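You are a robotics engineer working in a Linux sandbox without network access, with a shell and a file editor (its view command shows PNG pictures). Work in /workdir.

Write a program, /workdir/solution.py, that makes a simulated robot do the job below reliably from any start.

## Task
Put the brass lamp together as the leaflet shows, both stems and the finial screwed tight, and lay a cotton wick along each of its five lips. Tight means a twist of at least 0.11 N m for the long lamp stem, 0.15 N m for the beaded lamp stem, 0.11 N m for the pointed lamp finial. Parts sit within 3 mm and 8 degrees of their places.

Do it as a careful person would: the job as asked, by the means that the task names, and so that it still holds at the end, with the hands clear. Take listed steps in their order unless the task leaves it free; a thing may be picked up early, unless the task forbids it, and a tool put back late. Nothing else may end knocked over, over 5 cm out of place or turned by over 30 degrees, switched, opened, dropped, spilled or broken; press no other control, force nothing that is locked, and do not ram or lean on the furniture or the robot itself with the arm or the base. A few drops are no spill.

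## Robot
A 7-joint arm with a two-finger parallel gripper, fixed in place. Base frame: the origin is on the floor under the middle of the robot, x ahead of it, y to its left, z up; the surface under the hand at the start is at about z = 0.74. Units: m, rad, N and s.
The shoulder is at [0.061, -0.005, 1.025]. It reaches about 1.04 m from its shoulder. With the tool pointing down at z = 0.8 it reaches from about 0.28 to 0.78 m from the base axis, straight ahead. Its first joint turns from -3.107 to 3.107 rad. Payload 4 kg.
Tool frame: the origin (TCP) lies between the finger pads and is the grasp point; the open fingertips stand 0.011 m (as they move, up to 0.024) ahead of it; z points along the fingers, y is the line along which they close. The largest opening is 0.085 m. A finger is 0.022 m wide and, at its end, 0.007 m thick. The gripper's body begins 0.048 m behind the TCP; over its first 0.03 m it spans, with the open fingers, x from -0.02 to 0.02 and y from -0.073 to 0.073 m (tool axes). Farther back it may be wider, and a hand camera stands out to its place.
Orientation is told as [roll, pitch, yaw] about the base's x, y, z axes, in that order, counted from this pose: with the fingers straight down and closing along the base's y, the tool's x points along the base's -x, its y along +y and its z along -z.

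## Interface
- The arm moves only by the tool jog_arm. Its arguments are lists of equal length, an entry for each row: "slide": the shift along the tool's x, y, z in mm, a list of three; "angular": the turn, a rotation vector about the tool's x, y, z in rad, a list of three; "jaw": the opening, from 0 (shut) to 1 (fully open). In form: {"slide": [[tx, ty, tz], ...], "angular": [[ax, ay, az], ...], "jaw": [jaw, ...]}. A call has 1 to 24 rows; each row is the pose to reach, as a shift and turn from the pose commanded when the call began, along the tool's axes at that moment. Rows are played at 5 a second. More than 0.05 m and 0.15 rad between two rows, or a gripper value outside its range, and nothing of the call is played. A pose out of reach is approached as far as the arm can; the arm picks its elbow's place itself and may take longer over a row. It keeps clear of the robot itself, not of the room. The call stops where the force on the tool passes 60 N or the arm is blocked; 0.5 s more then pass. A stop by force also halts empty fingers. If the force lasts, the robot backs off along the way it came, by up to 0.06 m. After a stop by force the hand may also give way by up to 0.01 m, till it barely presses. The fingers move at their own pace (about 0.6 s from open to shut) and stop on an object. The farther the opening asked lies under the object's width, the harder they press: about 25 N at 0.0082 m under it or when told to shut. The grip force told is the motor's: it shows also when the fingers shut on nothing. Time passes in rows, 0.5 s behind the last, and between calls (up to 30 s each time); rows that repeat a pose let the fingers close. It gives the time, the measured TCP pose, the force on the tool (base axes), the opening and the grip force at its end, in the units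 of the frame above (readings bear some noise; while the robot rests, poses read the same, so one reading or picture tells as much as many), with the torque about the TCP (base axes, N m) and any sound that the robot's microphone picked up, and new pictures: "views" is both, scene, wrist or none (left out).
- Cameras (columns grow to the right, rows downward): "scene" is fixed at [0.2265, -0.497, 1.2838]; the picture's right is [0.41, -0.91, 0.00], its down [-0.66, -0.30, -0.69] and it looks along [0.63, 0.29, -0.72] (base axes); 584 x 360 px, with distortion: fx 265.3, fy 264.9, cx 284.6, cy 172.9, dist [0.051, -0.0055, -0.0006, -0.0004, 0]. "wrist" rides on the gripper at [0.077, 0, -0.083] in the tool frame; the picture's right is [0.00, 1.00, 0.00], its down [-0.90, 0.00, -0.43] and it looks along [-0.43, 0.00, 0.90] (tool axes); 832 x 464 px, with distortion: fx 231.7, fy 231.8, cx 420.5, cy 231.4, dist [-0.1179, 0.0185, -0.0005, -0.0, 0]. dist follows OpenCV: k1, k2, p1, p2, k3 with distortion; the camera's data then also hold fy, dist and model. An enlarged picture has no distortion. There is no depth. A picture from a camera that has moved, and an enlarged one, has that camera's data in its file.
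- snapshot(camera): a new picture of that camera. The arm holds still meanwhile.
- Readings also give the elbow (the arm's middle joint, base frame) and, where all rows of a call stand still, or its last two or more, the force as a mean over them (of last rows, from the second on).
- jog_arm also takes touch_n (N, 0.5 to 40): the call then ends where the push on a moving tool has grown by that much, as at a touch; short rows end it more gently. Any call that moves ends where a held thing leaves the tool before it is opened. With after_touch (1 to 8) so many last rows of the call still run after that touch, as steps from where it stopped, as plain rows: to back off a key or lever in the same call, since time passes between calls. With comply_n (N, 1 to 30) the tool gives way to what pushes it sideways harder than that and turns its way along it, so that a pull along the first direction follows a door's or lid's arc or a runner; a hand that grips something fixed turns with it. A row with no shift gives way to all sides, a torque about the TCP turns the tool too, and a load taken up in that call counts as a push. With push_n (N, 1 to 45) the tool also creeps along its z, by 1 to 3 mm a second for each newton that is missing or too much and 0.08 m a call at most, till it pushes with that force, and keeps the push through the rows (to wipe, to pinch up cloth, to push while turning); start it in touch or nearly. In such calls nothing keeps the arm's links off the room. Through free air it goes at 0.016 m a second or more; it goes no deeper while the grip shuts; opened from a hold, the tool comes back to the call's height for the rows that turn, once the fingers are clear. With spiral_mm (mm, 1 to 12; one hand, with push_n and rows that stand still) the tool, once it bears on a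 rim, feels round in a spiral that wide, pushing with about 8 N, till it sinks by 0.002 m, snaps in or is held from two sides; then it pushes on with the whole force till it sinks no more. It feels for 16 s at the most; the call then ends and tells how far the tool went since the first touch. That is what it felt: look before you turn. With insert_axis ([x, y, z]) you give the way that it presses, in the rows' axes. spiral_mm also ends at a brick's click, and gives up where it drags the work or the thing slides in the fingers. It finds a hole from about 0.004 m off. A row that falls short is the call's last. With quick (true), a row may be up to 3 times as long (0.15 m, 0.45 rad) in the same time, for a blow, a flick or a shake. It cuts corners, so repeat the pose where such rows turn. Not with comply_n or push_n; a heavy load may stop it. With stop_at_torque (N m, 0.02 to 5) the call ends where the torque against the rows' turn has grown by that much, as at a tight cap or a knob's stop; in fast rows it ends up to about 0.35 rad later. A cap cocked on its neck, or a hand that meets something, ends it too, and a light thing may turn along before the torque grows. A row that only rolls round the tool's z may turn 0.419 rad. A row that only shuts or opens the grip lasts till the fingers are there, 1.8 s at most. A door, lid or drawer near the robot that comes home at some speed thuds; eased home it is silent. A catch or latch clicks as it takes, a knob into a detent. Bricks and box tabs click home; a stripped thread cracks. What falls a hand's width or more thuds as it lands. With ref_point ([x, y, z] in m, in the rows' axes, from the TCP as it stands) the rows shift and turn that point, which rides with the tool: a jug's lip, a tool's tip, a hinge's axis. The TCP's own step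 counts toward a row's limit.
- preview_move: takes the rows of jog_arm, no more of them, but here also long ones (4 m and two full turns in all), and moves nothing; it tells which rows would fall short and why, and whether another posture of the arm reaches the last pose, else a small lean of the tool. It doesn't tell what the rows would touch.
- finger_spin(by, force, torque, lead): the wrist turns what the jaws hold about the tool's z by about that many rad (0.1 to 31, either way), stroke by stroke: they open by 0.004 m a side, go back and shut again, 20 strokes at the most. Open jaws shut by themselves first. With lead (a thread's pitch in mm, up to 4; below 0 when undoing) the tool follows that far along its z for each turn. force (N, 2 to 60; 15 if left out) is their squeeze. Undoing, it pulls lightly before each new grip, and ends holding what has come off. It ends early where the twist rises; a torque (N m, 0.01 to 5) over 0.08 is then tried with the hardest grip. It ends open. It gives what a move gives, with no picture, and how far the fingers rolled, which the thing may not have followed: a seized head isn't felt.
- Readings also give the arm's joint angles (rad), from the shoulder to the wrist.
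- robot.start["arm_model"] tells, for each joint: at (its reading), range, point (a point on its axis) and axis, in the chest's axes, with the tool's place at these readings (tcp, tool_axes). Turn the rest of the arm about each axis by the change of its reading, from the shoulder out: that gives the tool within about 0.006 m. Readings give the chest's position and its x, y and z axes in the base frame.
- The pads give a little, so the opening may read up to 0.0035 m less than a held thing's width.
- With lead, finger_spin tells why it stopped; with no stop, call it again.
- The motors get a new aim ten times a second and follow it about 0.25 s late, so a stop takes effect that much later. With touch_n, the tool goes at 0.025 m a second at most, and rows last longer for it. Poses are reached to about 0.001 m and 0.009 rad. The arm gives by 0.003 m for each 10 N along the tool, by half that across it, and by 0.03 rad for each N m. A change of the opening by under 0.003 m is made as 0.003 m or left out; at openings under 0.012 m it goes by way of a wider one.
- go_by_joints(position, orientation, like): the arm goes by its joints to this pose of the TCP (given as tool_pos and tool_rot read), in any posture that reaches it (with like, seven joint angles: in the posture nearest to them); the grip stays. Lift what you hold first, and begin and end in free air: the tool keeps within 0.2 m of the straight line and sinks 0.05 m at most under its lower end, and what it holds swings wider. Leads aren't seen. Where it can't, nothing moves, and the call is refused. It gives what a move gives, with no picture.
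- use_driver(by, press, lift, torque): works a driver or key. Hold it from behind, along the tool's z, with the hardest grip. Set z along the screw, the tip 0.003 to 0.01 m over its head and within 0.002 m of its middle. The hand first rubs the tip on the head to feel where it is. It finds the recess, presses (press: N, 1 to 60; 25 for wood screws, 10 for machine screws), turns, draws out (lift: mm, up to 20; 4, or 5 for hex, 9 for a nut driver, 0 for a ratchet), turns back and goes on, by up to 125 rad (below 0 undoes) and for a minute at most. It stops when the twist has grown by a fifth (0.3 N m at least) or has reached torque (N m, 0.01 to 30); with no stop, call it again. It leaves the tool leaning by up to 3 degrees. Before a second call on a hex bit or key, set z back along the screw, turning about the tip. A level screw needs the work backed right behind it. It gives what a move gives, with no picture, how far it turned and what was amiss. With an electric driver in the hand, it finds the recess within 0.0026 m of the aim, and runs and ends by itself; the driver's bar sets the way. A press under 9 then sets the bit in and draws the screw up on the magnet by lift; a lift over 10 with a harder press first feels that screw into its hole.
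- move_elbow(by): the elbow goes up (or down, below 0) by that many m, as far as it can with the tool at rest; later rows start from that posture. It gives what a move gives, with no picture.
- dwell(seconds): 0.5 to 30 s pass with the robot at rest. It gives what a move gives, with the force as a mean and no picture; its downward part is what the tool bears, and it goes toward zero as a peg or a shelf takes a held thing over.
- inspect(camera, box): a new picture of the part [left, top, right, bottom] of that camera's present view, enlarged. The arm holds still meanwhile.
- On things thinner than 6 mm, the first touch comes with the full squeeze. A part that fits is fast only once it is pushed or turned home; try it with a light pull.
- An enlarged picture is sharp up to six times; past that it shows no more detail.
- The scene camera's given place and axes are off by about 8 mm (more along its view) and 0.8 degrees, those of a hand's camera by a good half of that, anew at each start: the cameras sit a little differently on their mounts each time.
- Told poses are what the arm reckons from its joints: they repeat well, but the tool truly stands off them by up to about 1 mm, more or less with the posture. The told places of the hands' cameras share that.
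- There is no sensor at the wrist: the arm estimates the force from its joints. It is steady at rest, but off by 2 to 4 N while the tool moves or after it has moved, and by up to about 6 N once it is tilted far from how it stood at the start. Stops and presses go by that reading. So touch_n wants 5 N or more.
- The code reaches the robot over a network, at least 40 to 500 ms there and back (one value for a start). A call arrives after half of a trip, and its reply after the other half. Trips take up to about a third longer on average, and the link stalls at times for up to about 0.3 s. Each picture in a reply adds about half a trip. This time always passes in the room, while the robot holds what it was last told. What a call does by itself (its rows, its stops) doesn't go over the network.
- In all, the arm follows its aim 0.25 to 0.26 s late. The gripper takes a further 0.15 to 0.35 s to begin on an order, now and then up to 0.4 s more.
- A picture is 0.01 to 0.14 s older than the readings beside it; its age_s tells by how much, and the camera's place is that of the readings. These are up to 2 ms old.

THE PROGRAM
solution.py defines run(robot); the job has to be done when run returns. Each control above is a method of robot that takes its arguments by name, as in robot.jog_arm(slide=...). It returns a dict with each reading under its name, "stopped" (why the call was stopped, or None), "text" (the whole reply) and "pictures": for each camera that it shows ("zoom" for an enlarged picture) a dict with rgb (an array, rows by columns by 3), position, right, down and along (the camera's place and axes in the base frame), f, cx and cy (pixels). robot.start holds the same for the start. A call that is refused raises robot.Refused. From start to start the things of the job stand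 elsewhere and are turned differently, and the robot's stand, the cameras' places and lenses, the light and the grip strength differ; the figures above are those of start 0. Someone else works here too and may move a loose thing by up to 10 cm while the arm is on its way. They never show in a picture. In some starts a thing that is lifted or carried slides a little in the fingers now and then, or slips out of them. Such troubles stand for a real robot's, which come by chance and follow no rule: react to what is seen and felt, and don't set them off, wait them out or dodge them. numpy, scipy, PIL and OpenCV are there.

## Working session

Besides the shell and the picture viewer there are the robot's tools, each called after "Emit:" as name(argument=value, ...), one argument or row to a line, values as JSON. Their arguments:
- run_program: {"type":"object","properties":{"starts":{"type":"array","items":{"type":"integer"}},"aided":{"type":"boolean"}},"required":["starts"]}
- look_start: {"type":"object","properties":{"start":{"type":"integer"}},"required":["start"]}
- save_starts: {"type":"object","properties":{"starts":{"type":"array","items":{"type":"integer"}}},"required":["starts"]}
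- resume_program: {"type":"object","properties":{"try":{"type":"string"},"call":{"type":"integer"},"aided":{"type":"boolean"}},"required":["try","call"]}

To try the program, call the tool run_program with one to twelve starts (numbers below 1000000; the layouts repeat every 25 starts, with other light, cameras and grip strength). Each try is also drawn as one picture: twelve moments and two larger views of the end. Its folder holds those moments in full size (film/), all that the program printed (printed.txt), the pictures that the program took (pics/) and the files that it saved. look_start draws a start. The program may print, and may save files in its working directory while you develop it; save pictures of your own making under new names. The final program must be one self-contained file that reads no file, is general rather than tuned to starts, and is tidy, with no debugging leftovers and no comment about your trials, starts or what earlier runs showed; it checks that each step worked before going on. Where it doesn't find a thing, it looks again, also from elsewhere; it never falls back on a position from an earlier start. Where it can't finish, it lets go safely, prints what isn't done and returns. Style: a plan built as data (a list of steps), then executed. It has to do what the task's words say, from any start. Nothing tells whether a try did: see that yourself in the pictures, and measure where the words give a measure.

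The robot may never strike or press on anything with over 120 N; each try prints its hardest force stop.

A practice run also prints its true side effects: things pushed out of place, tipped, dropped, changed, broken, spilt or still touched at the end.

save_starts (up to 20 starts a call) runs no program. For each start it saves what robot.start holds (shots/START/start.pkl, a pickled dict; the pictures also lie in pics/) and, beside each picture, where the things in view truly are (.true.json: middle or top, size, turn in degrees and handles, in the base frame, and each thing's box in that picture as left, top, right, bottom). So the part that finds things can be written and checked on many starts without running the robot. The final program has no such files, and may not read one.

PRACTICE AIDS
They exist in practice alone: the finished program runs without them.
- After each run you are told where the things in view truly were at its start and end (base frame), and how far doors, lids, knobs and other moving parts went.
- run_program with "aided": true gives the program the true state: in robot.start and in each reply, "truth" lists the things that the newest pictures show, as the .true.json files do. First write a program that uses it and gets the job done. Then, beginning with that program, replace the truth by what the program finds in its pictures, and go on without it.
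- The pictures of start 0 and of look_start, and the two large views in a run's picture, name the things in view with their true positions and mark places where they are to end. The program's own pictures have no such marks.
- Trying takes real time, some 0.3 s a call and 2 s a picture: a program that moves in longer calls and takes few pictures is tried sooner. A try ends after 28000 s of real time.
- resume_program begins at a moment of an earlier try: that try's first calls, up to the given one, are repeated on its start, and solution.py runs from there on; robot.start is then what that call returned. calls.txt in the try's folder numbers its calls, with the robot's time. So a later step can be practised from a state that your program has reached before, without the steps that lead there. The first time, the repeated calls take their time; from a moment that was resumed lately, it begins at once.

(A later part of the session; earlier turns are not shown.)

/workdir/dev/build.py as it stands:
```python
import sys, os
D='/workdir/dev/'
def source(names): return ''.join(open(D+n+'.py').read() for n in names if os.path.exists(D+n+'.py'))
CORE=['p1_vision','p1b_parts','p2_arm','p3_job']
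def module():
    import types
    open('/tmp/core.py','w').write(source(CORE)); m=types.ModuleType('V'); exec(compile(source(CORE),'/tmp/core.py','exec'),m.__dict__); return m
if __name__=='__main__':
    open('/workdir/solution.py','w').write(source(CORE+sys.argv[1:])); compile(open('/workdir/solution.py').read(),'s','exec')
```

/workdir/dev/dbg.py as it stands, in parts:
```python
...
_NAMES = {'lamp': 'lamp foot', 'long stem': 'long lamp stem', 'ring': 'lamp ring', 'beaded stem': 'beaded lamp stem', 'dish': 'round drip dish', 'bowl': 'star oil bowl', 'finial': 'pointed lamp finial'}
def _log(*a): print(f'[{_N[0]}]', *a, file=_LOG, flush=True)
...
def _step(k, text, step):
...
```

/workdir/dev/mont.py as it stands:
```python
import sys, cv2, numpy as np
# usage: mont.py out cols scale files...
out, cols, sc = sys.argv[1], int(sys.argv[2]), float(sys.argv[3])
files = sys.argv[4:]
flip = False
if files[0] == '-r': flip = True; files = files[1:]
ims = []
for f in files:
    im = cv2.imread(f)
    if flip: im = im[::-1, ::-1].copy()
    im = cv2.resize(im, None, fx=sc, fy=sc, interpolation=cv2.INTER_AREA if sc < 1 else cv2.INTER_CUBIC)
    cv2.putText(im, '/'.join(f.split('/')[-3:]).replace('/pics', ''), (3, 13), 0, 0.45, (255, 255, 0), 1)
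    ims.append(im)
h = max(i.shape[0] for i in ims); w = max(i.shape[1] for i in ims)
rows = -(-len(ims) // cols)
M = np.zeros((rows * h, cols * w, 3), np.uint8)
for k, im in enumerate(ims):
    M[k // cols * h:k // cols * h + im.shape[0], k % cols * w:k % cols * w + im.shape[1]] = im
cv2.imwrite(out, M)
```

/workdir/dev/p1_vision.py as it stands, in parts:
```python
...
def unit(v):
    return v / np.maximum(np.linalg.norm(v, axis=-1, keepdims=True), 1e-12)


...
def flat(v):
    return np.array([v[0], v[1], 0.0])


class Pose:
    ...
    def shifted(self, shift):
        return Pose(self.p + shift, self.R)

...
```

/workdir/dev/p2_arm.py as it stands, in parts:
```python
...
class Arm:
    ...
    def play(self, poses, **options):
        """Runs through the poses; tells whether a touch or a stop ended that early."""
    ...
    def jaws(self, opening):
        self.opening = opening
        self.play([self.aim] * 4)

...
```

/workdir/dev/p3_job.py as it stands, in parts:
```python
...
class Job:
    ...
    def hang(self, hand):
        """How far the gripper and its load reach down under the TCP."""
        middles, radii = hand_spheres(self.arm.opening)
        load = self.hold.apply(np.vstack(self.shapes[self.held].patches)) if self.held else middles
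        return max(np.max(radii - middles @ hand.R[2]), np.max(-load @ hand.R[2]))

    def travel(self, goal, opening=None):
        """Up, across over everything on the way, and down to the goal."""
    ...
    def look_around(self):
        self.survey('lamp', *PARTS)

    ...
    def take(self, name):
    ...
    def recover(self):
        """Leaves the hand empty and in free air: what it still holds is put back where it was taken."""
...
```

```bash
cd /workdir && grep finger_spin runs/022_start5/dbg.txt | sed -E "s/'tool_pos.*'fingers/ /" | cut -c1-150; awk -F'[][]' '$2>=145 && $2<=226' runs/022_start5/dbg.txt | cut -c1-175;  awk -F'[][]' '$2>=268 && $2<=276' runs/022_start5/dbg.txt | cut -c1-175; awk -F'[][]' '$2>=381 && $2<=405' runs/022_start5/dbg.txt | cut -c1-175
```

```text
[68] finger_spin STOP None {'t': 189.1,   rolled': 15.708, 'strokes': 6} 
[69] finger_spin STOP the twist at the wrist rose to the torque asked for {'t': 216.4,   rolled': 2.496, 'strokes': 3} 
[140] finger_spin STOP None {'t': 412.2,   rolled': 15.882, 'strokes': 6} 
[141] finger_spin STOP the twist at the wrist rose to the torque asked for {'t': 447.9,   rolled': 3.159, 'strokes': 4} 
[344] finger_spin STOP None {'t': 888.6,   rolled': 15.708, 'strokes': 6} 
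[345] finger_spin STOP None {'t': 962.4,   rolled': 15.708, 'strokes': 6} 
[346] finger_spin STOP the twist at the wrist rose to the torque asked for {'t': 1006.8,   rolled': 3.368, 'strokes': 5} 
[146] sight DISH q0.80 n175 x4 [ 580.84 -125.77  746.86] tilt 0.4 dish [ 0.78 -0.73 -1.15] 0
[148] sight DISH q0.89 n167 x2 [ 580.42 -125.53  747.3 ] tilt 0.3 dish [ 0.37 -0.55 -0.7 ] 0
[148] measure DISH q0.64 n341 x2 [ 580.42 -125.52  747.27] tilt 0.3 dish [ 0.38 -0.54 -0.73] 0
[157]    jaws 0.0 -> 24.5 [ 579.8 -125.4  777.4]
[158]    INHAND round drip dish [ 0.11 -0.57 20.4 ] tilt 0 hand [ 579.8 -125.5  807.4] t 480.0
[159] check_hold DISH q0.83 n145 x1 [ 580.59 -126.25  777.27] tilt 0.2 dish [ 0.56 -1.27 -0.73] 0
[159]    hold [ 0.9   0.55 30.13] axis [ -0.17   0.29 -57.3 ] w 0.0245
[161] check_hold DISH q0.79 n145 x1 [561.17  41.8  997.27] tilt 0.6 dish [ 0.22 -0.28 -0.73] 0
[161]    hold [ 0.76  0.53 30.23] axis [ -0.05   0.32 -57.3 ] w 0.0245
[162] sight_lamp LAMP4 q0.55 n355 x1 [633.84  56.24 738.55] tilt 0.0 foot [ 1.85  0.24 -1.45] 0
[164] check_hold DISH q0.83 n145 x1 [633.94  55.77 982.57] tilt 0.1 dish [ 0.92 -0.24 -0.43] 0
[164]    hold [ 0.89  0.6  30.13] axis [ -0.2    0.19 -57.3 ] w 0.0245
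[168] jog_arm STOP stopped in row 21: the force on the tool changed by as much as was ask {'t': 499.1, 'tool_pos': [0.6332, 0.056, 0.9785], 'wrist_force': [0.4, -2.3, -1.0], '
[169] check_hold DISH q0.80 n145 x1 [634.1   55.45 948.39] tilt 0.1 dish [ 1.1  -0.54 -1.61] 0
[169]    hold [ 0.85  0.61 30.11] axis [ -0.1   0.1 -57.3] w 0.0245
[169] TROUBLE slide the dish on the dish does not go onto the stud
[170]    jaws 0.0 -> 24.5 [633.3  56.1 978.9]
[173]    jaws 38.5 -> 38.7 [ 580.5 -124.3  777.4]
[174] ===== 5 slide the dish on t 515.0 cpu 9
[176] sight DISH q0.81 n175 x3 [ 581.11 -124.96  746.76] tilt 0.4 dish [ 1.05 -0.92 -1.24] 0
[178] sight DISH q0.90 n166 x2 [ 581.21 -124.9   746.93] tilt 0.3 dish [ 1.17 -0.92 -1.07] 0
[178] measure DISH q0.83 n341 x2 [ 581.18 -124.9   746.9 ] tilt 0.3 dish [ 1.14 -0.91 -1.1 ] 0
[188]    jaws 0.0 -> 24.5 [ 581.  -125.4  776.7]
[189]    INHAND round drip dish [-0.52  0.63 49.9 ] tilt 0 hand [ 580.8 -125.6  806.9] t 542.1
[189] jog_arm STOP stopped in row 6: the held thing left the tool; the commanded pose is  {'t': 542.1, 'tool_pos': [0.5808, -0.1256, 0.8069], 'wrist_force': [0.4, -1.1, 0.3], 
[189] TROUBLE slide the dish on stopped in row 6: the held thing left the tool; the commanded pose is now the measured one
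[190]    jaws 0.0 -> 0.0 [ 580.8 -125.7  806.9]
[191] ===== 5 slide the dish on t 546.5 cpu 9
[193] sight_lamp LAMP4 q0.76 n453 x1 [633.34  56.19 738.44] tilt 0.1 foot [ 1.34  0.13 -1.56] 0
[193] on_stud DISH q0.12 n188 x3 [633.33  55.63 920.77] tilt 0.0 stem [ 1.33 -0.37  9.77] 0
[193]    on_stud dish None
[203] identify DISH q0.79 n188 x2 [ 581.55 -125.78  746.65] tilt 0.2 dish [ 1.54  0.19 -1.35] 0
[205] sight DISH q0.77 n175 x2 [ 581.44 -126.39  746.74] tilt 2.0 dish [ 1.14 -0.46 -1.26] 0
[207] sight DISH q0.89 n168 x2 [ 580.75 -126.72  746.96] tilt 0.3 dish [ 0.71 -0.74 -1.04] 0
[207] measure DISH q0.81 n343 x2 [ 580.66 -126.65  746.73] tilt 0.0 dish [ 0.66 -0.65 -1.27] 0
[212]    jaws 0.0 -> 23.2 [ 580.8 -126.6  777.4]
[213]    INHAND round drip dish [-0.8  -0.15 20.5 ] tilt 0 hand [ 580.7 -126.4  807.5] t 580.5
[214] check_hold DISH q0.85 n144 x1 [ 580.42 -126.82  777.46] tilt 0.5 dish [ 0.36 -0.86 -0.54] 0
[214]    hold [-0.27  0.64 30.03] axis [ -0.22   0.   -57.3 ] w 0.0232
[216] check_hold DISH q0.78 n145 x1 [559.05  42.94 995.8 ] tilt 0.6 dish [ 1.11 -0.14 -1.2 ] 0
[216]    hold [-0.63  0.43 30.4 ] axis [  0.13   0.39 -57.3 ] w 0.0232
[217] sight_lamp LAMP4 q0.65 n353 x1 [633.91  56.12 738.67] tilt 0.2 foot [ 1.88  0.06 -1.33] 0
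[218]    SLID round drip dish [-1.1 -0.3 26.3] tilt 1 hand [ 634.    56.2 1012.3] t 589.1
[219] TROUBLE check_hold the dish has slid in the fingers
[219] check_hold DISH q0.87 n146 x1 [633.83  55.17 976.4 ] tilt 0.5 dish [ 0.79 -0.76 -0.6 ] 1
[219]    hold [-0.46  0.55 35.9 ] axis [  0.01   0.22 -57.3 ] w 0.0232
[219] TROUBLE slide the dish on the dish has slid in the fingers
[220]    jaws 0.0 -> 23.2 [ 634.    56.2 1012.3]
[221]    SLID round drip dish [ 1.15 -5.17 60.69] tilt 0 hand [ 580.9 -125.7  817.7] t 594.9
[221] jog_arm STOP stopped in row 16: the held thing left the tool; the commanded pose is {'t': 594.9, 'tool_pos': [0.5809, -0.1257, 0.8177], 'wrist_force': [-1.0, -0.9, 1.0],
[222]    jaws 0.0 -> 0.0 [ 581.  -125.7  817.8]
[223] ===== 5 slide the dish on t 599.4 cpu 10
[225] sight_lamp LAMP4 q0.76 n454 x1 [633.42  55.99 738.43] tilt 0.1 foot [ 1.42 -0.07 -1.57] 0
[225] on_stud DISH q0.12 n188 x3 [633.43  55.35 920.56] tilt 0.0 stem [ 1.43 -0.65  9.56] 0
[225]    on_stud dish None
[269]    jaws 0.0 -> 24.8 [ 710.8 -125.   785.5]
[270]    INHAND star oil bowl [ 2.83 -3.57 24.49] tilt 0 hand [ 710.5 -125.1  815.5] t 683.8
[271] check_hold BOWL q0.71 n244 x14 [ 709.89 -125.18  777.14] tilt 0.2 bowl [-5.15 -0.19 -0.86] 0
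[271]    hold [-0.29  0.44 38.36] axis [ -0.13   0.29 -57.3 ] w 0.0248
[274] check_hold BOWL q0.76 n244 x3 [567.97  20.61 996.33] tilt 0.2 bowl [-0.08 -5.39 -0.67] 0
[274]    hold [-0.31  0.58 38.67] axis [ -0.21   0.12 -57.3 ] w 0.0248
[275] TROUBLE sight_lamp the lamp is not where it was
[275] sight_lamp LAMP5 q0.44 n236 x1 [633.85  55.62 738.46] tilt 0.0 foot [ 1.85 -0.38 -1.54] 0
[275] TROUBLE slide the bowl on the lamp is not where it was
[276]    jaws 0.0 -> 24.8 [ 567.9   21.4 1035. ]
[384] TROUBLE sight the wick 3 is not where it was
[384] sight WICK q0.48 n46 x4 [653.28 411.82 765.92] tilt 90.7 napkin [  34.73 -108.78   11.64] None
[384] TROUBLE measure the wick 3 is not where it was
[384] TROUBLE lay a wick along lip 2 the wick 3 is not where it was
[385] ===== 9 lay a wick along lip 2 t 1081.5 cpu 16
[391] identify WICK q0.54 n74 x4 [635.51 397.68 754.03] tilt 90.8 foot [ 26.98 340.51 -11.32] 0
[394] TROUBLE sight the wick 3 is not where it was
[394] sight WICK q0.22 n22 x4 [679.8  409.27 757.58] tilt 90.5 napkin [  61.22 -111.61    3.38] None
[394] TROUBLE measure the wick 3 is not where it was
[394] TROUBLE lay a wick along lip 2 the wick 3 is not where it was
[395] ===== 9 lay a wick along lip 2 t 1105.2 cpu 17
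[401] identify WICK q0.55 n74 x4 [636.33 393.65 758.  ] tilt 90.9 foot [ 27.8  336.48  -7.35] 0
[402] identify WICK q0.74 n73 x4 [ 610.43 -278.    756.62] tilt 88.2 wick [ 1.39 -1.51 -2.66] 0
[403] identify WICK q0.73 n73 x4 [ 562.83 -280.49  752.48] tilt 88.0 wick [ 0.02 -4.   -6.7 ] 0
```

```bash
cd /workdir && python3 dev/mont.py /tmp/a.png 3 0.5 runs/022_start5/d162_sight_lamp.jpg runs/022_start5/d164_check_hold.jpg runs/022_start5/d169_check_hold.jpg runs/022_start5/d275_sight_lamp.jpg runs/022_start5/d257_on_stud.jpg runs/022_start5/d257_sight_lamp.jpg runs/022_start5/d391_identify.jpg runs/022_start5/d349_on_stud.jpg runs/022_start5/d143_sight_lamp.jpg  runs/022_start5/d144_on_stud.jpg 2>&1 | tail -1; ls runs/022_start5/*.jpg | grep -E "d14|d25"
```

```text
runs/022_start5/d144_on_stud.jpg
runs/022_start5/d144_sight_lamp.jpg
runs/022_start5/d146_sight.jpg
runs/022_start5/d148_measure.jpg
runs/022_start5/d148_sight.jpg
runs/022_start5/d253_check_hold.jpg
runs/022_start5/d257_on_stud.jpg
runs/022_start5/d257_sight_lamp.jpg
runs/022_start5/d259_sight.jpg
```

```bash
cd /workdir && python3 dev/mont.py /tmp/a.png 3 0.5 runs/022_start5/d162_sight_lamp.jpg runs/022_start5/d164_check_hold.jpg runs/022_start5/d169_check_hold.jpg runs/022_start5/d275_sight_lamp.jpg runs/022_start5/d257_on_stud.jpg runs/022_start5/d257_sight_lamp.jpg runs/022_start5/d391_identify.jpg runs/022_start5/d349_on_stud.jpg  runs/022_start5/d144_on_stud.jpg; grep -E "sight_lamp" runs/022_start5/dbg.txt | cut -c1-120 | head -30
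```

```text
[51] sight_lamp LAMP1 q0.96 n243 x1 [633.4   55.75 738.72] tilt 0.1 foot [ 1.39 -0.27 -1.28] 0
[62] sight_lamp LAMP1 q0.76 n267 x1 [633.37  55.76 738.4 ] tilt 0.0 foot [ 1.37 -0.25 -1.6 ] 0
[73] sight_lamp LAMP1 q0.77 n268 x1 [633.56  55.82 738.47] tilt 0.0 foot [ 1.56 -0.19 -1.53] 0
[89] sight_lamp LAMP2 q0.81 n269 x1 [633.76  55.67 738.8 ] tilt 0.1 foot [ 1.71 -0.37 -1.2 ] 0
[102] sight_lamp LAMP2 q0.78 n376 x1 [633.18  55.44 738.35] tilt 0.1 foot [ 1.16 -0.58 -1.65] 0
[118] sight_lamp LAMP3 q0.66 n300 x1 [634.03  55.66 738.63] tilt 0.1 foot [ 2.   -0.38 -1.37] 0
[129] sight_lamp LAMP3 q0.77 n397 x1 [633.65  55.97 738.37] tilt 0.1 foot [ 1.68 -0.03 -1.63] 0
[144] sight_lamp LAMP3 q0.79 n401 x1 [634.01  56.16 738.38] tilt 0.1 foot [ 2.04  0.17 -1.62] 0
[162] sight_lamp LAMP4 q0.55 n355 x1 [633.84  56.24 738.55] tilt 0.0 foot [ 1.85  0.24 -1.45] 0
[193] sight_lamp LAMP4 q0.76 n453 x1 [633.34  56.19 738.44] tilt 0.1 foot [ 1.34  0.13 -1.56] 0
[217] sight_lamp LAMP4 q0.65 n353 x1 [633.91  56.12 738.67] tilt 0.2 foot [ 1.88  0.06 -1.33] 0
[225] sight_lamp LAMP4 q0.76 n454 x1 [633.42  55.99 738.43] tilt 0.1 foot [ 1.42 -0.07 -1.57] 0
[247] sight_lamp LAMP4 q0.64 n352 x1 [634.19  56.08 738.67] tilt 0.2 foot [ 2.14  0.02 -1.33] 0
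[257] sight_lamp LAMP4 q0.78 n458 x1 [633.34  55.95 738.43] tilt 0.1 foot [ 1.34 -0.1  -1.57] 0
[275] TROUBLE sight_lamp the lamp is not where it was
[275] sight_lamp LAMP5 q0.44 n236 x1 [633.85  55.62 738.46] tilt 0.0 foot [ 1.85 -0.38 -1.54] 0
[299] sight_lamp LAMP5 q0.66 n221 x1 [634.23  55.69 738.95] tilt 0.0 foot [ 2.23 -0.32 -1.05] 0
[313] sight_lamp LAMP5 q0.81 n425 x1 [633.61  56.22 738.42] tilt 0.1 foot [ 1.62  0.2  -1.58] 0
[329] sight_lamp LAMP6 q0.90 n331 x1 [634.32  55.95 738.78] tilt 0.0 foot [ 2.31 -0.05 -1.22] 0
[340] sight_lamp LAMP6 q0.82 n547 x1 [633.83  56.65 738.43] tilt 0.0 foot [ 1.82  0.63 -1.57] 0
[349] sight_lamp LAMP6 q0.79 n529 x1 [633.92  56.48 738.41] tilt 0.0 foot [ 1.91  0.47 -1.59] 0
[370] sight_lamp LAMP7 q0.69 n443 x1 [635.04  55.83 738.45] tilt 0.1 foot [ 2.99 -0.15 -1.55] 0
[416] sight_lamp LAMP7 q0.73 n532 x1 [634.6   56.74 738.47] tilt 0.0 foot [ 2.61  0.73 -1.53] 0
[438] sight_lamp LAMP7 q0.82 n525 x1 [634.75  55.78 738.52] tilt 0.2 foot [ 2.78 -0.15 -1.48] 0
[458] sight_lamp LAMP7 q0.73 n505 x2 [633.68  56.35 738.4 ] tilt 0.0 foot [ 1.7   0.34 -1.6 ] 0
[479] sight_lamp LAMP7 q0.80 n515 x1 [633.8   55.92 738.46] tilt 0.1 foot [ 1.85 -0.08 -1.54] 0
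```

View /tmp/a.png

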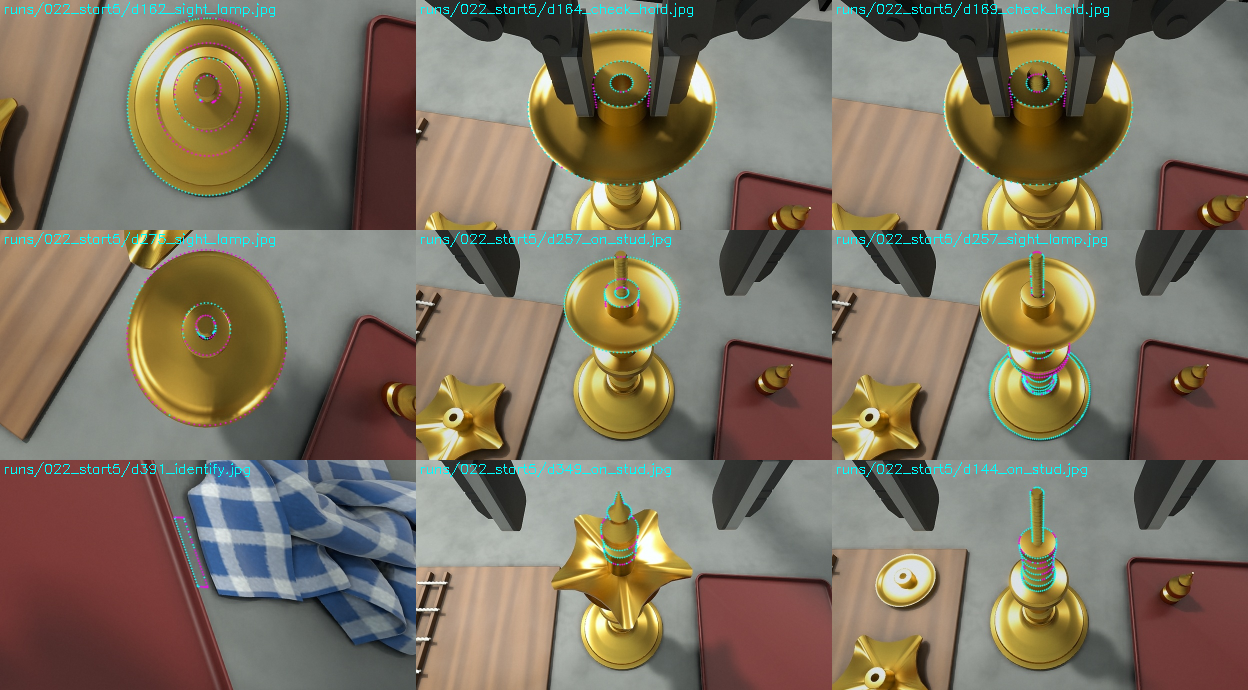

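```bash
cd /workdir && cat > dev/droptest.py <<'E'
def _drop(job, name):
    import random
    arm = job.arm
    try:
        job.take(name)
    except Trouble as e:
        _log('skip', name, e); job.held = None; job.recover(); return
    random.seed(int(arm.hand.p[0] * 1e5))
    h = random.choice([0.06, 0.13, 0.13, 0.24]); lamp = job.places['lamp'].p
    side = unit(flat(arm.hand.p - lamp)); goal = lamp + side * random.choice([0.075, 0.12]) - [random.uniform(0, 0.1), 0, 0]
    goal[2] = job.table + h + job.hang(arm.hand)
    job.travel(Pose(goal, arm.hand.R))
    moving = random.random() < 0.5
    if moving: arm.play([arm.aim.shifted(-side * 0.02 * k) for k in (0.5, 1)][:0] or [arm.aim]); arm.opening = arm.width + 0.006; arm.play([arm.aim.shifted(side * 0.03 * k) for k in (1, 2, 3, 4)])
    else: arm.jaws(arm.width + 0.006)
    job.held = None; job.robot.dwell(seconds=3)
    r = job.robot.snapshot(camera='scene')
    t = [t for t in r['truth'] if t['name'] == _NAMES[name]]
    _log('DROP', name, 'h', h, 'moving', moving, 'from', goal[:2] * 1000, *([np.array(t[0]['centre']) * 1000, 'tilt', t[0].get('tilt'), 'went %.0f' % (1000 * np.linalg.norm(flat(t[0]['centre'] - goal)))] if t else ['GONE']))
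    job.recover()
def _quick(job): job.look_around(); job.table = 0.739
PLAN = [('find', _step(0, 'find', _quick), ())] + [(n, _step(2, n, _drop), (n,)) for n in ('finial', 'long stem', 'ring', 'beaded stem', 'dish', 'bowl')]
E
python3 dev/build.py dbg droptest
```

```text
(no output)
```

Emit:
run_program(
  starts=[0,2,3,8,9,11],
  aided=true,
)

```text
start 0: the program ran to its end; ended at 199 s after 108 calls; force stops 0; side effects: none; picture: runs/023_start0/film.png
truly, at the start (base frame, m): lamp foot middle [0.576, -0.059, 0.765], turned -86.0 degrees; lamp ring middle [0.524, 0.207, 0.752], turned 96.0 degrees; round drip dish middle [0.472, -0.22, 0.756], turned 71.0 degrees; star oil bowl middle [0.665, -0.225, 0.761], turned -90.0 degrees; cotton wick middle [0.513, -0.353, 0.76], turned -90.0 degrees; cotton wick middle [0.559, -0.353, 0.76], turned -90.0 degrees; cotton wick middle [0.605, -0.353, 0.76], turned -90.0 degrees; cotton wick middle [0.651, -0.353, 0.76], turned -90.0 degrees; cotton wick middle [0.697, -0.353, 0.76], turned -90.0 degrees; long lamp stem middle [0.655, 0.11, 0.79], turned 96.0 degrees; beaded lamp stem middle [0.644, 0.22, 0.798], turned 96.0 degrees; pointed lamp finial middle [0.536, 0.097, 0.777], turned 96.0 degrees; wick board middle [0.605, -0.275, 0.749], turned -90.0 degrees; lamp leaflet middle [0.865, -0.047, 0.873], turned -91.0 degrees; lamp stem tray middle [0.59, 0.158, 0.746], turned -84.0 degrees
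truly, at the end (base frame, m): lamp foot middle [0.576, -0.059, 0.765], turned -86.0 degrees; lamp ring middle [0.516, 0.066, 0.754], turned 85.0 degrees; round drip dish middle [0.533, -0.126, 0.758], turned 83.0 degrees; star oil bowl middle [0.611, -0.199, 0.761], turned -89.0 degrees; cotton wick middle [0.513, -0.353, 0.76], turned -90.0 degrees; cotton wick middle [0.559, -0.353, 0.76], turned -90.0 degrees; cotton wick middle [0.605, -0.353, 0.76], turned -90.0 degrees; cotton wick middle [0.651, -0.353, 0.76], turned -90.0 degrees; cotton wick middle [0.697, -0.353, 0.76], turned -90.0 degrees; long lamp stem middle [0.655, 0.111, 0.79], turned 105.0 degrees; beaded lamp stem middle [0.642, 0.222, 0.798], turned 92.0 degrees; pointed lamp finial middle [0.538, 0.101, 0.777], turned 87.0 degrees; wick board middle [0.605, -0.275, 0.749], turned -90.0 degrees; lamp leaflet middle [0.865, -0.047, 0.873], turned -91.0 degrees

start 2: the program ran to its end; ended at 232 s after 118 calls; force stops 0; side effects: lamp upper on the floor; lamp bowl was dropped, not set down; lamp lower was dropped, not set down; lamp ring was dropped, not set down; lamp finial was dropped, not set down; picture: runs/023_start2/film.png
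truly, at the start (base frame, m): lamp foot middle [0.642, 0.051, 0.765], turned -88.0 degrees; lamp ring middle [0.614, 0.328, 0.752], turned 87.0 degrees; round drip dish middle [0.558, -0.135, 0.757], turned -64.0 degrees; star oil bowl middle [0.715, -0.125, 0.761], turned -90.0 degrees; cotton wick middle [0.609, -0.253, 0.76], turned -90.0 degrees; long lamp stem middle [0.728, 0.212, 0.79], turned 87.0 degrees; beaded lamp stem middle [0.734, 0.322, 0.798], turned 87.0 degrees; pointed lamp finial middle [0.608, 0.218, 0.777], turned 87.0 degrees
truly, at the end (base frame, m): lamp foot middle [0.642, 0.051, 0.765], turned -88.0 degrees; lamp ring middle [0.588, 0.198, 0.752], turned 72.0 degrees; round drip dish middle [0.48, -0.114, 0.749], turned -66.0 degrees; star oil bowl middle [0.651, -0.022, 0.763], turned -92.0 degrees; cotton wick middle [0.655, -0.253, 0.76], turned -90.0 degrees; cotton wick middle [0.701, -0.253, 0.76], turned -90.0 degrees; cotton wick middle [0.747, -0.253, 0.76], turned -90.0 degrees; long lamp stem middle [0.73, 0.187, 0.761], turned 156.0 degrees; pointed lamp finial middle [0.645, 0.217, 0.757], turned 155.0 degrees; wick board middle [0.655, -0.175, 0.749], turned -90.0 degrees; lamp leaflet middle [0.923, 0.052, 0.873], turned -91.0 degrees; lamp stem tray middle [0.671, 0.271, 0.746], turned -93.0 degrees

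start 3: the program ran to its end; ended at 202 s after 98 calls; force stops 0; side effects: lamp bowl is still touched; picture: runs/023_start3/film.png
truly, at the start (base frame, m): lamp foot middle [0.601, -0.012, 0.765], turned -91.0 degrees; lamp ring middle [0.514, 0.254, 0.752], turned 100.0 degrees; round drip dish middle [0.492, -0.194, 0.757], turned 6.0 degrees; star oil bowl middle [0.665, -0.175, 0.761], turned -90.0 degrees; cotton wick middle [0.513, -0.303, 0.76], turned -90.0 degrees; cotton wick middle [0.559, -0.303, 0.76], turned -90.0 degrees; cotton wick middle [0.697, -0.303, 0.76], turned -90.0 degrees; long lamp stem middle [0.651, 0.166, 0.79], turned 100.0 degrees; beaded lamp stem middle [0.632, 0.275, 0.798], turned 100.0 degrees; pointed lamp finial middle [0.533, 0.146, 0.777], turned 100.0 degrees; lamp stem tray middle [0.583, 0.21, 0.746], turned -80.0 degrees
truly, at the end (base frame, m): lamp foot middle [0.601, -0.012, 0.765], turned -91.0 degrees; lamp ring middle [0.625, 0.134, 0.754], turned 98.0 degrees; round drip dish middle [0.492, -0.194, 0.757], turned 6.0 degrees; star oil bowl middle [0.663, -0.175, 0.85], turned -82.0 degrees; cotton wick middle [0.513, -0.303, 0.76], turned -90.0 degrees; cotton wick middle [0.559, -0.303, 0.76], turned -90.0 degrees; cotton wick middle [0.605, -0.303, 0.76], turned -90.0 degrees; cotton wick middle [0.651, -0.303, 0.76], turned -90.0 degrees; cotton wick middle [0.697, -0.303, 0.76], turned -90.0 degrees; long lamp stem middle [0.654, 0.168, 0.79], turned 104.0 degrees; beaded lamp stem middle [0.571, 0.218, 0.758], turned 40.0 degrees; pointed lamp finial middle [0.492, 0.141, 0.758], turned 98.0 degrees; wick board middle [0.605, -0.225, 0.749], turned -90.0 degrees; lamp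 leaflet middle [0.864, 0.014, 0.873], turned -91.0 degrees; lamp stem tray middle [0.583, 0.21, 0.746], turned -80.0 degrees

start 8: the program ran to its end; ended at 145 s after 77 calls; force stops 0; side effects: lamp ring is still touched; picture: runs/023_start8/film.png
truly, at the start (base frame, m): lamp foot middle [0.65, -0.056, 0.765], turned -97.0 degrees; lamp ring middle [0.588, 0.238, 0.752], turned 93.0 degrees; round drip dish middle [0.54, -0.25, 0.757], turned 32.0 degrees; star oil bowl middle [0.715, -0.225, 0.761], turned -90.0 degrees; cotton wick middle [0.609, -0.353, 0.76], turned -90.0 degrees; long lamp stem middle [0.713, 0.134, 0.79], turned 93.0 degrees; beaded lamp stem middle [0.708, 0.244, 0.798], turned 93.0 degrees; pointed lamp finial middle [0.593, 0.128, 0.777], turned 93.0 degrees
truly, at the end (base frame, m): lamp foot middle [0.65, -0.056, 0.765], turned -97.0 degrees; lamp ring middle [0.712, -0.223, 0.858], turned -16.0 degrees; round drip dish middle [0.54, -0.25, 0.757], turned 32.0 degrees; star oil bowl middle [0.715, -0.225, 0.761], turned -90.0 degrees; cotton wick middle [0.563, -0.353, 0.76], turned -90.0 degrees; cotton wick middle [0.609, -0.353, 0.76], turned -90.0 degrees; cotton wick middle [0.655, -0.353, 0.76], turned -90.0 degrees; cotton wick middle [0.701, -0.353, 0.76], turned -90.0 degrees; cotton wick middle [0.747, -0.353, 0.76], turned -90.0 degrees; long lamp stem middle [0.71, 0.135, 0.79], turned 104.0 degrees; beaded lamp stem middle [0.707, 0.245, 0.798], turned 93.0 degrees; pointed lamp finial middle [0.592, 0.132, 0.777], turned 71.0 degrees; wick board middle [0.655, -0.275, 0.749], turned -90.0 degrees; lamp leaflet middle [0.915, -0.05, 0.873], turned -90.0 degrees; lamp stem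 tray middle [0.65, 0.186, 0.746], turned -87.0 degrees

start 9: the program ran to its end; ended at 175 s after 105 calls; force stops 0; side effects: lamp bowl was dropped, not set down; lamp finial was dropped, not set down; lamp ring was dropped, not set down; picture: runs/023_start9/film.png
truly, at the start (base frame, m): lamp foot middle [0.521, -0.056, 0.765], turned 100.0 degrees; lamp ring middle [0.542, 0.205, 0.752], turned 95.0 degrees; round drip dish middle [0.498, -0.268, 0.757], turned 111.0 degrees; star oil bowl middle [0.66, -0.226, 0.761], turned -90.0 degrees; cotton wick middle [0.509, -0.355, 0.76], turned -90.0 degrees; long lamp stem middle [0.671, 0.106, 0.79], turned 95.0 degrees; beaded lamp stem middle [0.661, 0.215, 0.798], turned 95.0 degrees; pointed lamp finial middle [0.551, 0.095, 0.777], turned 95.0 degrees
truly, at the end (base frame, m):

start 11: the program ran to its end; ended at 200 s after 110 calls; force stops 0; side effects: none; picture: runs/023_start11/film.png
truly, at the start (base frame, m): lamp foot middle [0.653, 0.016, 0.765], turned -91.0 degrees; lamp ring middle [0.613, 0.294, 0.752], turned 80.0 degrees; round drip dish middle [0.572, -0.182, 0.757], turned 14.0 degrees; star oil bowl middle [0.715, -0.175, 0.761], turned -90.0 degrees; cotton wick middle [0.563, -0.303, 0.76], turned -90.0 degrees; cotton wick middle [0.609, -0.303, 0.76], turned -90.0 degrees; cotton wick middle [0.655, -0.303, 0.76], turned -90.0 degrees; cotton wick middle [0.701, -0.303, 0.76], turned -90.0 degrees; cotton wick middle [0.747, -0.303, 0.76], turned -90.0 degrees; long lamp stem middle [0.713, 0.166, 0.79], turned 80.0 degrees; beaded lamp stem middle [0.731, 0.274, 0.798], turned 80.0 degrees; pointed lamp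 finial middle [0.595, 0.186, 0.777], turned 80.0 degrees; wick board middle [0.655, -0.225, 0.749], turned -90.0 degrees
truly, at the end (base frame, m): lamp foot middle [0.653, 0.016, 0.765], turned -91.0 degrees; lamp ring middle [0.614, 0.292, 0.752], turned 82.0 degrees; round drip dish middle [0.517, -0.127, 0.755], turned 6.0 degrees; star oil bowl middle [0.637, -0.116, 0.761], turned -88.0 degrees; cotton wick middle [0.563, -0.303, 0.76], turned -90.0 degrees; cotton wick middle [0.609, -0.303, 0.76], turned -90.0 degrees; cotton wick middle [0.655, -0.303, 0.76], turned -90.0 degrees; cotton wick middle [0.701, -0.303, 0.76], turned -90.0 degrees; cotton wick middle [0.747, -0.303, 0.76], turned -90.0 degrees; long lamp stem middle [0.612, 0.086, 0.786], turned 60.0 degrees; beaded lamp stem middle [0.72, 0.269, 0.798], turned 75.0 degrees; pointed lamp finial middle [0.48, 0.075, 0.753], turned -172.0 degrees; wick board middle [0.655, -0.225, 0.749], turned -90.0 degrees; lamp leaflet middle [0.925, 0.026, 0.873], turned -90.0 degrees
```

```bash
cd /workdir && for s in 0 2 3 8 9 11; do echo "-- $s"; grep -E "DROP|skip|SLID|MOVED|TROUBLE" runs/023_start$s/dbg.txt | grep -v "TROUBLE finial\|TROUBLE long\|TROUBLE ring" | sed -E 's/ +/ /g' | cut -c1-150; done
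```

```text
-- 0
[25] TROUBLE check_hold the finial is not seen in the fingers
[25] skip finial the finial is not seen in the fingers
[27] MOVED pointed lamp finial [536. 99. 867.] [537. 99. 777.] tilt 0 hand [653.5 61.4 903.9]
[38] TROUBLE check_hold the long stem is not seen in the fingers
[38] skip long stem the long stem is not seen in the fingers
[40] MOVED long lamp stem [655. 112. 880.] [655. 111. 790.] tilt 0 hand [484. 240.2 824.4]
[54] DROP ring h 0.13 moving False from [512.59 58.55] [516. 66. 754.] tilt 10 went 8
[69] TROUBLE check_hold the beaded stem is not seen in the fingers
[69] skip beaded stem the beaded stem is not seen in the fingers
[71] MOVED beaded lamp stem [643. 221. 891.] [642. 222. 798.] tilt 0 hand [ 430.7 -263.5 834.4]
[88] DROP dish h 0.13 moving False from [ 525.76 -120.2 ] [ 533. -126. 758.] tilt 9 went 9
[107] DROP bowl h 0.06 moving True from [ 588.37 -165.46] [ 611. -199. 761.] tilt 0 went 40
-- 2
[35] DROP finial h 0.13 moving False from [610.52 171.58] [645. 217. 757.] tilt 92 went 57
[51] DROP long stem h 0.13 moving False from [673.35 119.46] [730. 187. 761.] tilt 97 went 88
[68] DROP ring h 0.24 moving False from [580.22 173.23] [588. 198. 752.] tilt 0 went 26
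[82] MOVED beaded lamp stem [457. 70. 754.] [565. 98. 14.] tilt 91 hand [647.9 238.2 931.4]
[83] MOVED beaded lamp stem [565. 98. 14.] [576. 79. 14.] tilt 91 hand [648. 238.7 931.7]
[83] DROP beaded stem h 0.13 moving True from [609.55 124.71] [576. 79. 14.] tilt 91 went 57
[84] MOVED beaded lamp stem [576. 79. 14.] [589. 58. 14.] tilt 91 hand [647.4 238.8 991.4]
[101] DROP dish h 0.13 moving True from [495.72 -56.4 ] [ 480. -114. 749.] tilt 0 went 60
[117] DROP bowl h 0.13 moving False from [647.86 -16.11] [651. -22. 763.] tilt 9 went 7
-- 3
[25] TROUBLE check_hold the finial is not seen in the fingers
[25] skip finial the finial is not seen in the fingers
[27] MOVED pointed lamp finial [533. 143. 867.] [533. 144. 777.] tilt 0 hand [660.8 115.5 899.7]
[39] TROUBLE check_hold the long stem is not seen in the fingers
[39] skip long stem the long stem is not seen in the fingers
[41] MOVED long lamp stem [651. 164. 879.] [649. 165. 790.] tilt 0 hand [472.1 278.2 819.9]
[55] DROP ring h 0.13 moving False from [522.34 101.23] [625. 129. 755.] tilt 12 went 106
[74] MOVED pointed lamp finial [536. 147. 777.] [492. 141. 758.] tilt 86 hand [ 614. 181.7 1043.3]
[75] MOVED beaded lamp stem [557. 206. 758.] [571. 218. 758.] tilt 91 hand [ 614. 181.7 1043.3]
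[76] DROP beaded stem h 0.24 moving True from [601.15 61.83] [571. 218. 758.] tilt 91 went 159
[85] skip dish the fingers met something on their way to the dish
[97] TROUBLE check_hold the bowl is not seen in the fingers
[97] skip bowl the bowl is not seen in the fingers
-- 8
[26] TROUBLE check_hold the finial is not seen in the fingers
[26] skip finial the finial is not seen in the fingers
[28] MOVED pointed lamp finial [592. 130. 866.] [592. 132. 777.] tilt 0 hand [671.6 169.5 897.4]
[42] TROUBLE check_hold the long stem is not seen in the fingers
[42] skip long stem the long stem is not seen in the fingers
[44] MOVED long lamp stem [710. 136. 879.] [710. 135. 790.] tilt 0 hand [546.4 272.5 820.6]
[56] TROUBLE check_hold the ring is not seen in the fingers
[56] skip ring the ring is not seen in the fingers
[58] MOVED lamp ring [585. 239. 839.] [674. 286. 903.] tilt 0 hand [672.6 284.1 915. ]
[60] MOVED lamp ring [674. 286. 904.] [706. 245. 875.] tilt 0 hand [704.2 243.3 886.2]
[66] MOVED lamp ring [705. 245. 875.] [706. 245. 808.] tilt 0 hand [704.3 243.3 819.3]
[66] skip beaded stem the fingers met something on their way to the beaded stem
[67] MOVED lamp ring [706. 245. 808.] [705. 245. 867.] tilt 0 hand [703.9 243.3 878.4]
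[68] MOVED lamp ring [705. 245. 867.] [ 555. -200. 820.] tilt 1 hand [ 553.2 -200. 831.7]
[70] MOVED lamp ring [ 556. -200. 820.] [ 540. -247. 790.] tilt 1 hand [ 537.5 -247.5 801.1]
[71] TROUBLE sight the dish is not where it was
[71] TROUBLE measure the dish is not where it was
[71] skip dish the dish is not where it was
[72] MOVED lamp ring [ 540. -247. 790.] [ 539. -248. 849.] tilt 1 hand [ 536.4 -248. 860.7]
[73] MOVED lamp ring [ 539. -248. 849.] [ 666. -249. 828.] tilt 1 hand [ 664.3 -248.6 839.8]
[75] MOVED lamp ring [ 666. -249. 828.] [ 712. -223. 798.] tilt 1 hand [ 710.8 -222.1 809.5]
[76] TROUBLE sight the bowl is not where it was
[76] TROUBLE measure the bowl is not where it was
[76] skip bowl the bowl is not where it was
[77] MOVED lamp ring [ 712. -223. 798.] [ 712. -223. 858.] tilt 1 hand [ 710.8 -222.2 869. ]
-- 9
[25] DROP finial h 0.13 moving False from [464.78 16.89] [434. 61. 753.] tilt 92 went 54
[47] DROP long stem h 0.06 moving False from [575.36 32.13] [757. -27. 756.] tilt 92 went 191
[61] MOVED lamp stem tray [606. 155. 746.] [614. 162. 746.] tilt 0 hand [542.5 205.1 763.8]
[66] MOVED pointed lamp finial [434. 61. 753.] [408. 18. 753.] tilt 91 hand [ 460.5 182. 1004.4]
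[68] DROP ring h 0.24 moving True from [452.5 62.84] GONE
[76] skip beaded stem the fingers met something on their way to the beaded stem
[87] skip dish the fingers met something on their way to the dish
[104] DROP bowl h 0.24 moving True from [ 470.93 -116.07] GONE
-- 11
[27] MOVED pointed lamp finial [543. 79. 753.] [480. 75. 753.] tilt 92 hand [568.3 201. 836.3]
[28] DROP finial h 0.06 moving True from [608.08 87.53] [480. 75. 753.] tilt 92 went 129
[47] DROP long stem h 0.13 moving False from [615.04 86.41] [612. 86. 786.] tilt 0 went 3
[59] skip ring stopped in row 6: the held thing left the tool; the commanded pose is now the measured one
[69] skip beaded stem stopped in row 6: the held thing left the tool; the commanded pose is now the measured one
[71] MOVED beaded lamp stem [719. 268. 858.] [720. 269. 798.] tilt 0 hand [ 558.6 -228.5 835. ]
[89] DROP dish h 0.13 moving True from [537.35 -94.45] [ 517. -127. 755.] tilt 16 went 38
[109] DROP bowl h 0.13 moving True from [619.84 -55.36] [ 637. -116. 761.] tilt 0 went 63
```

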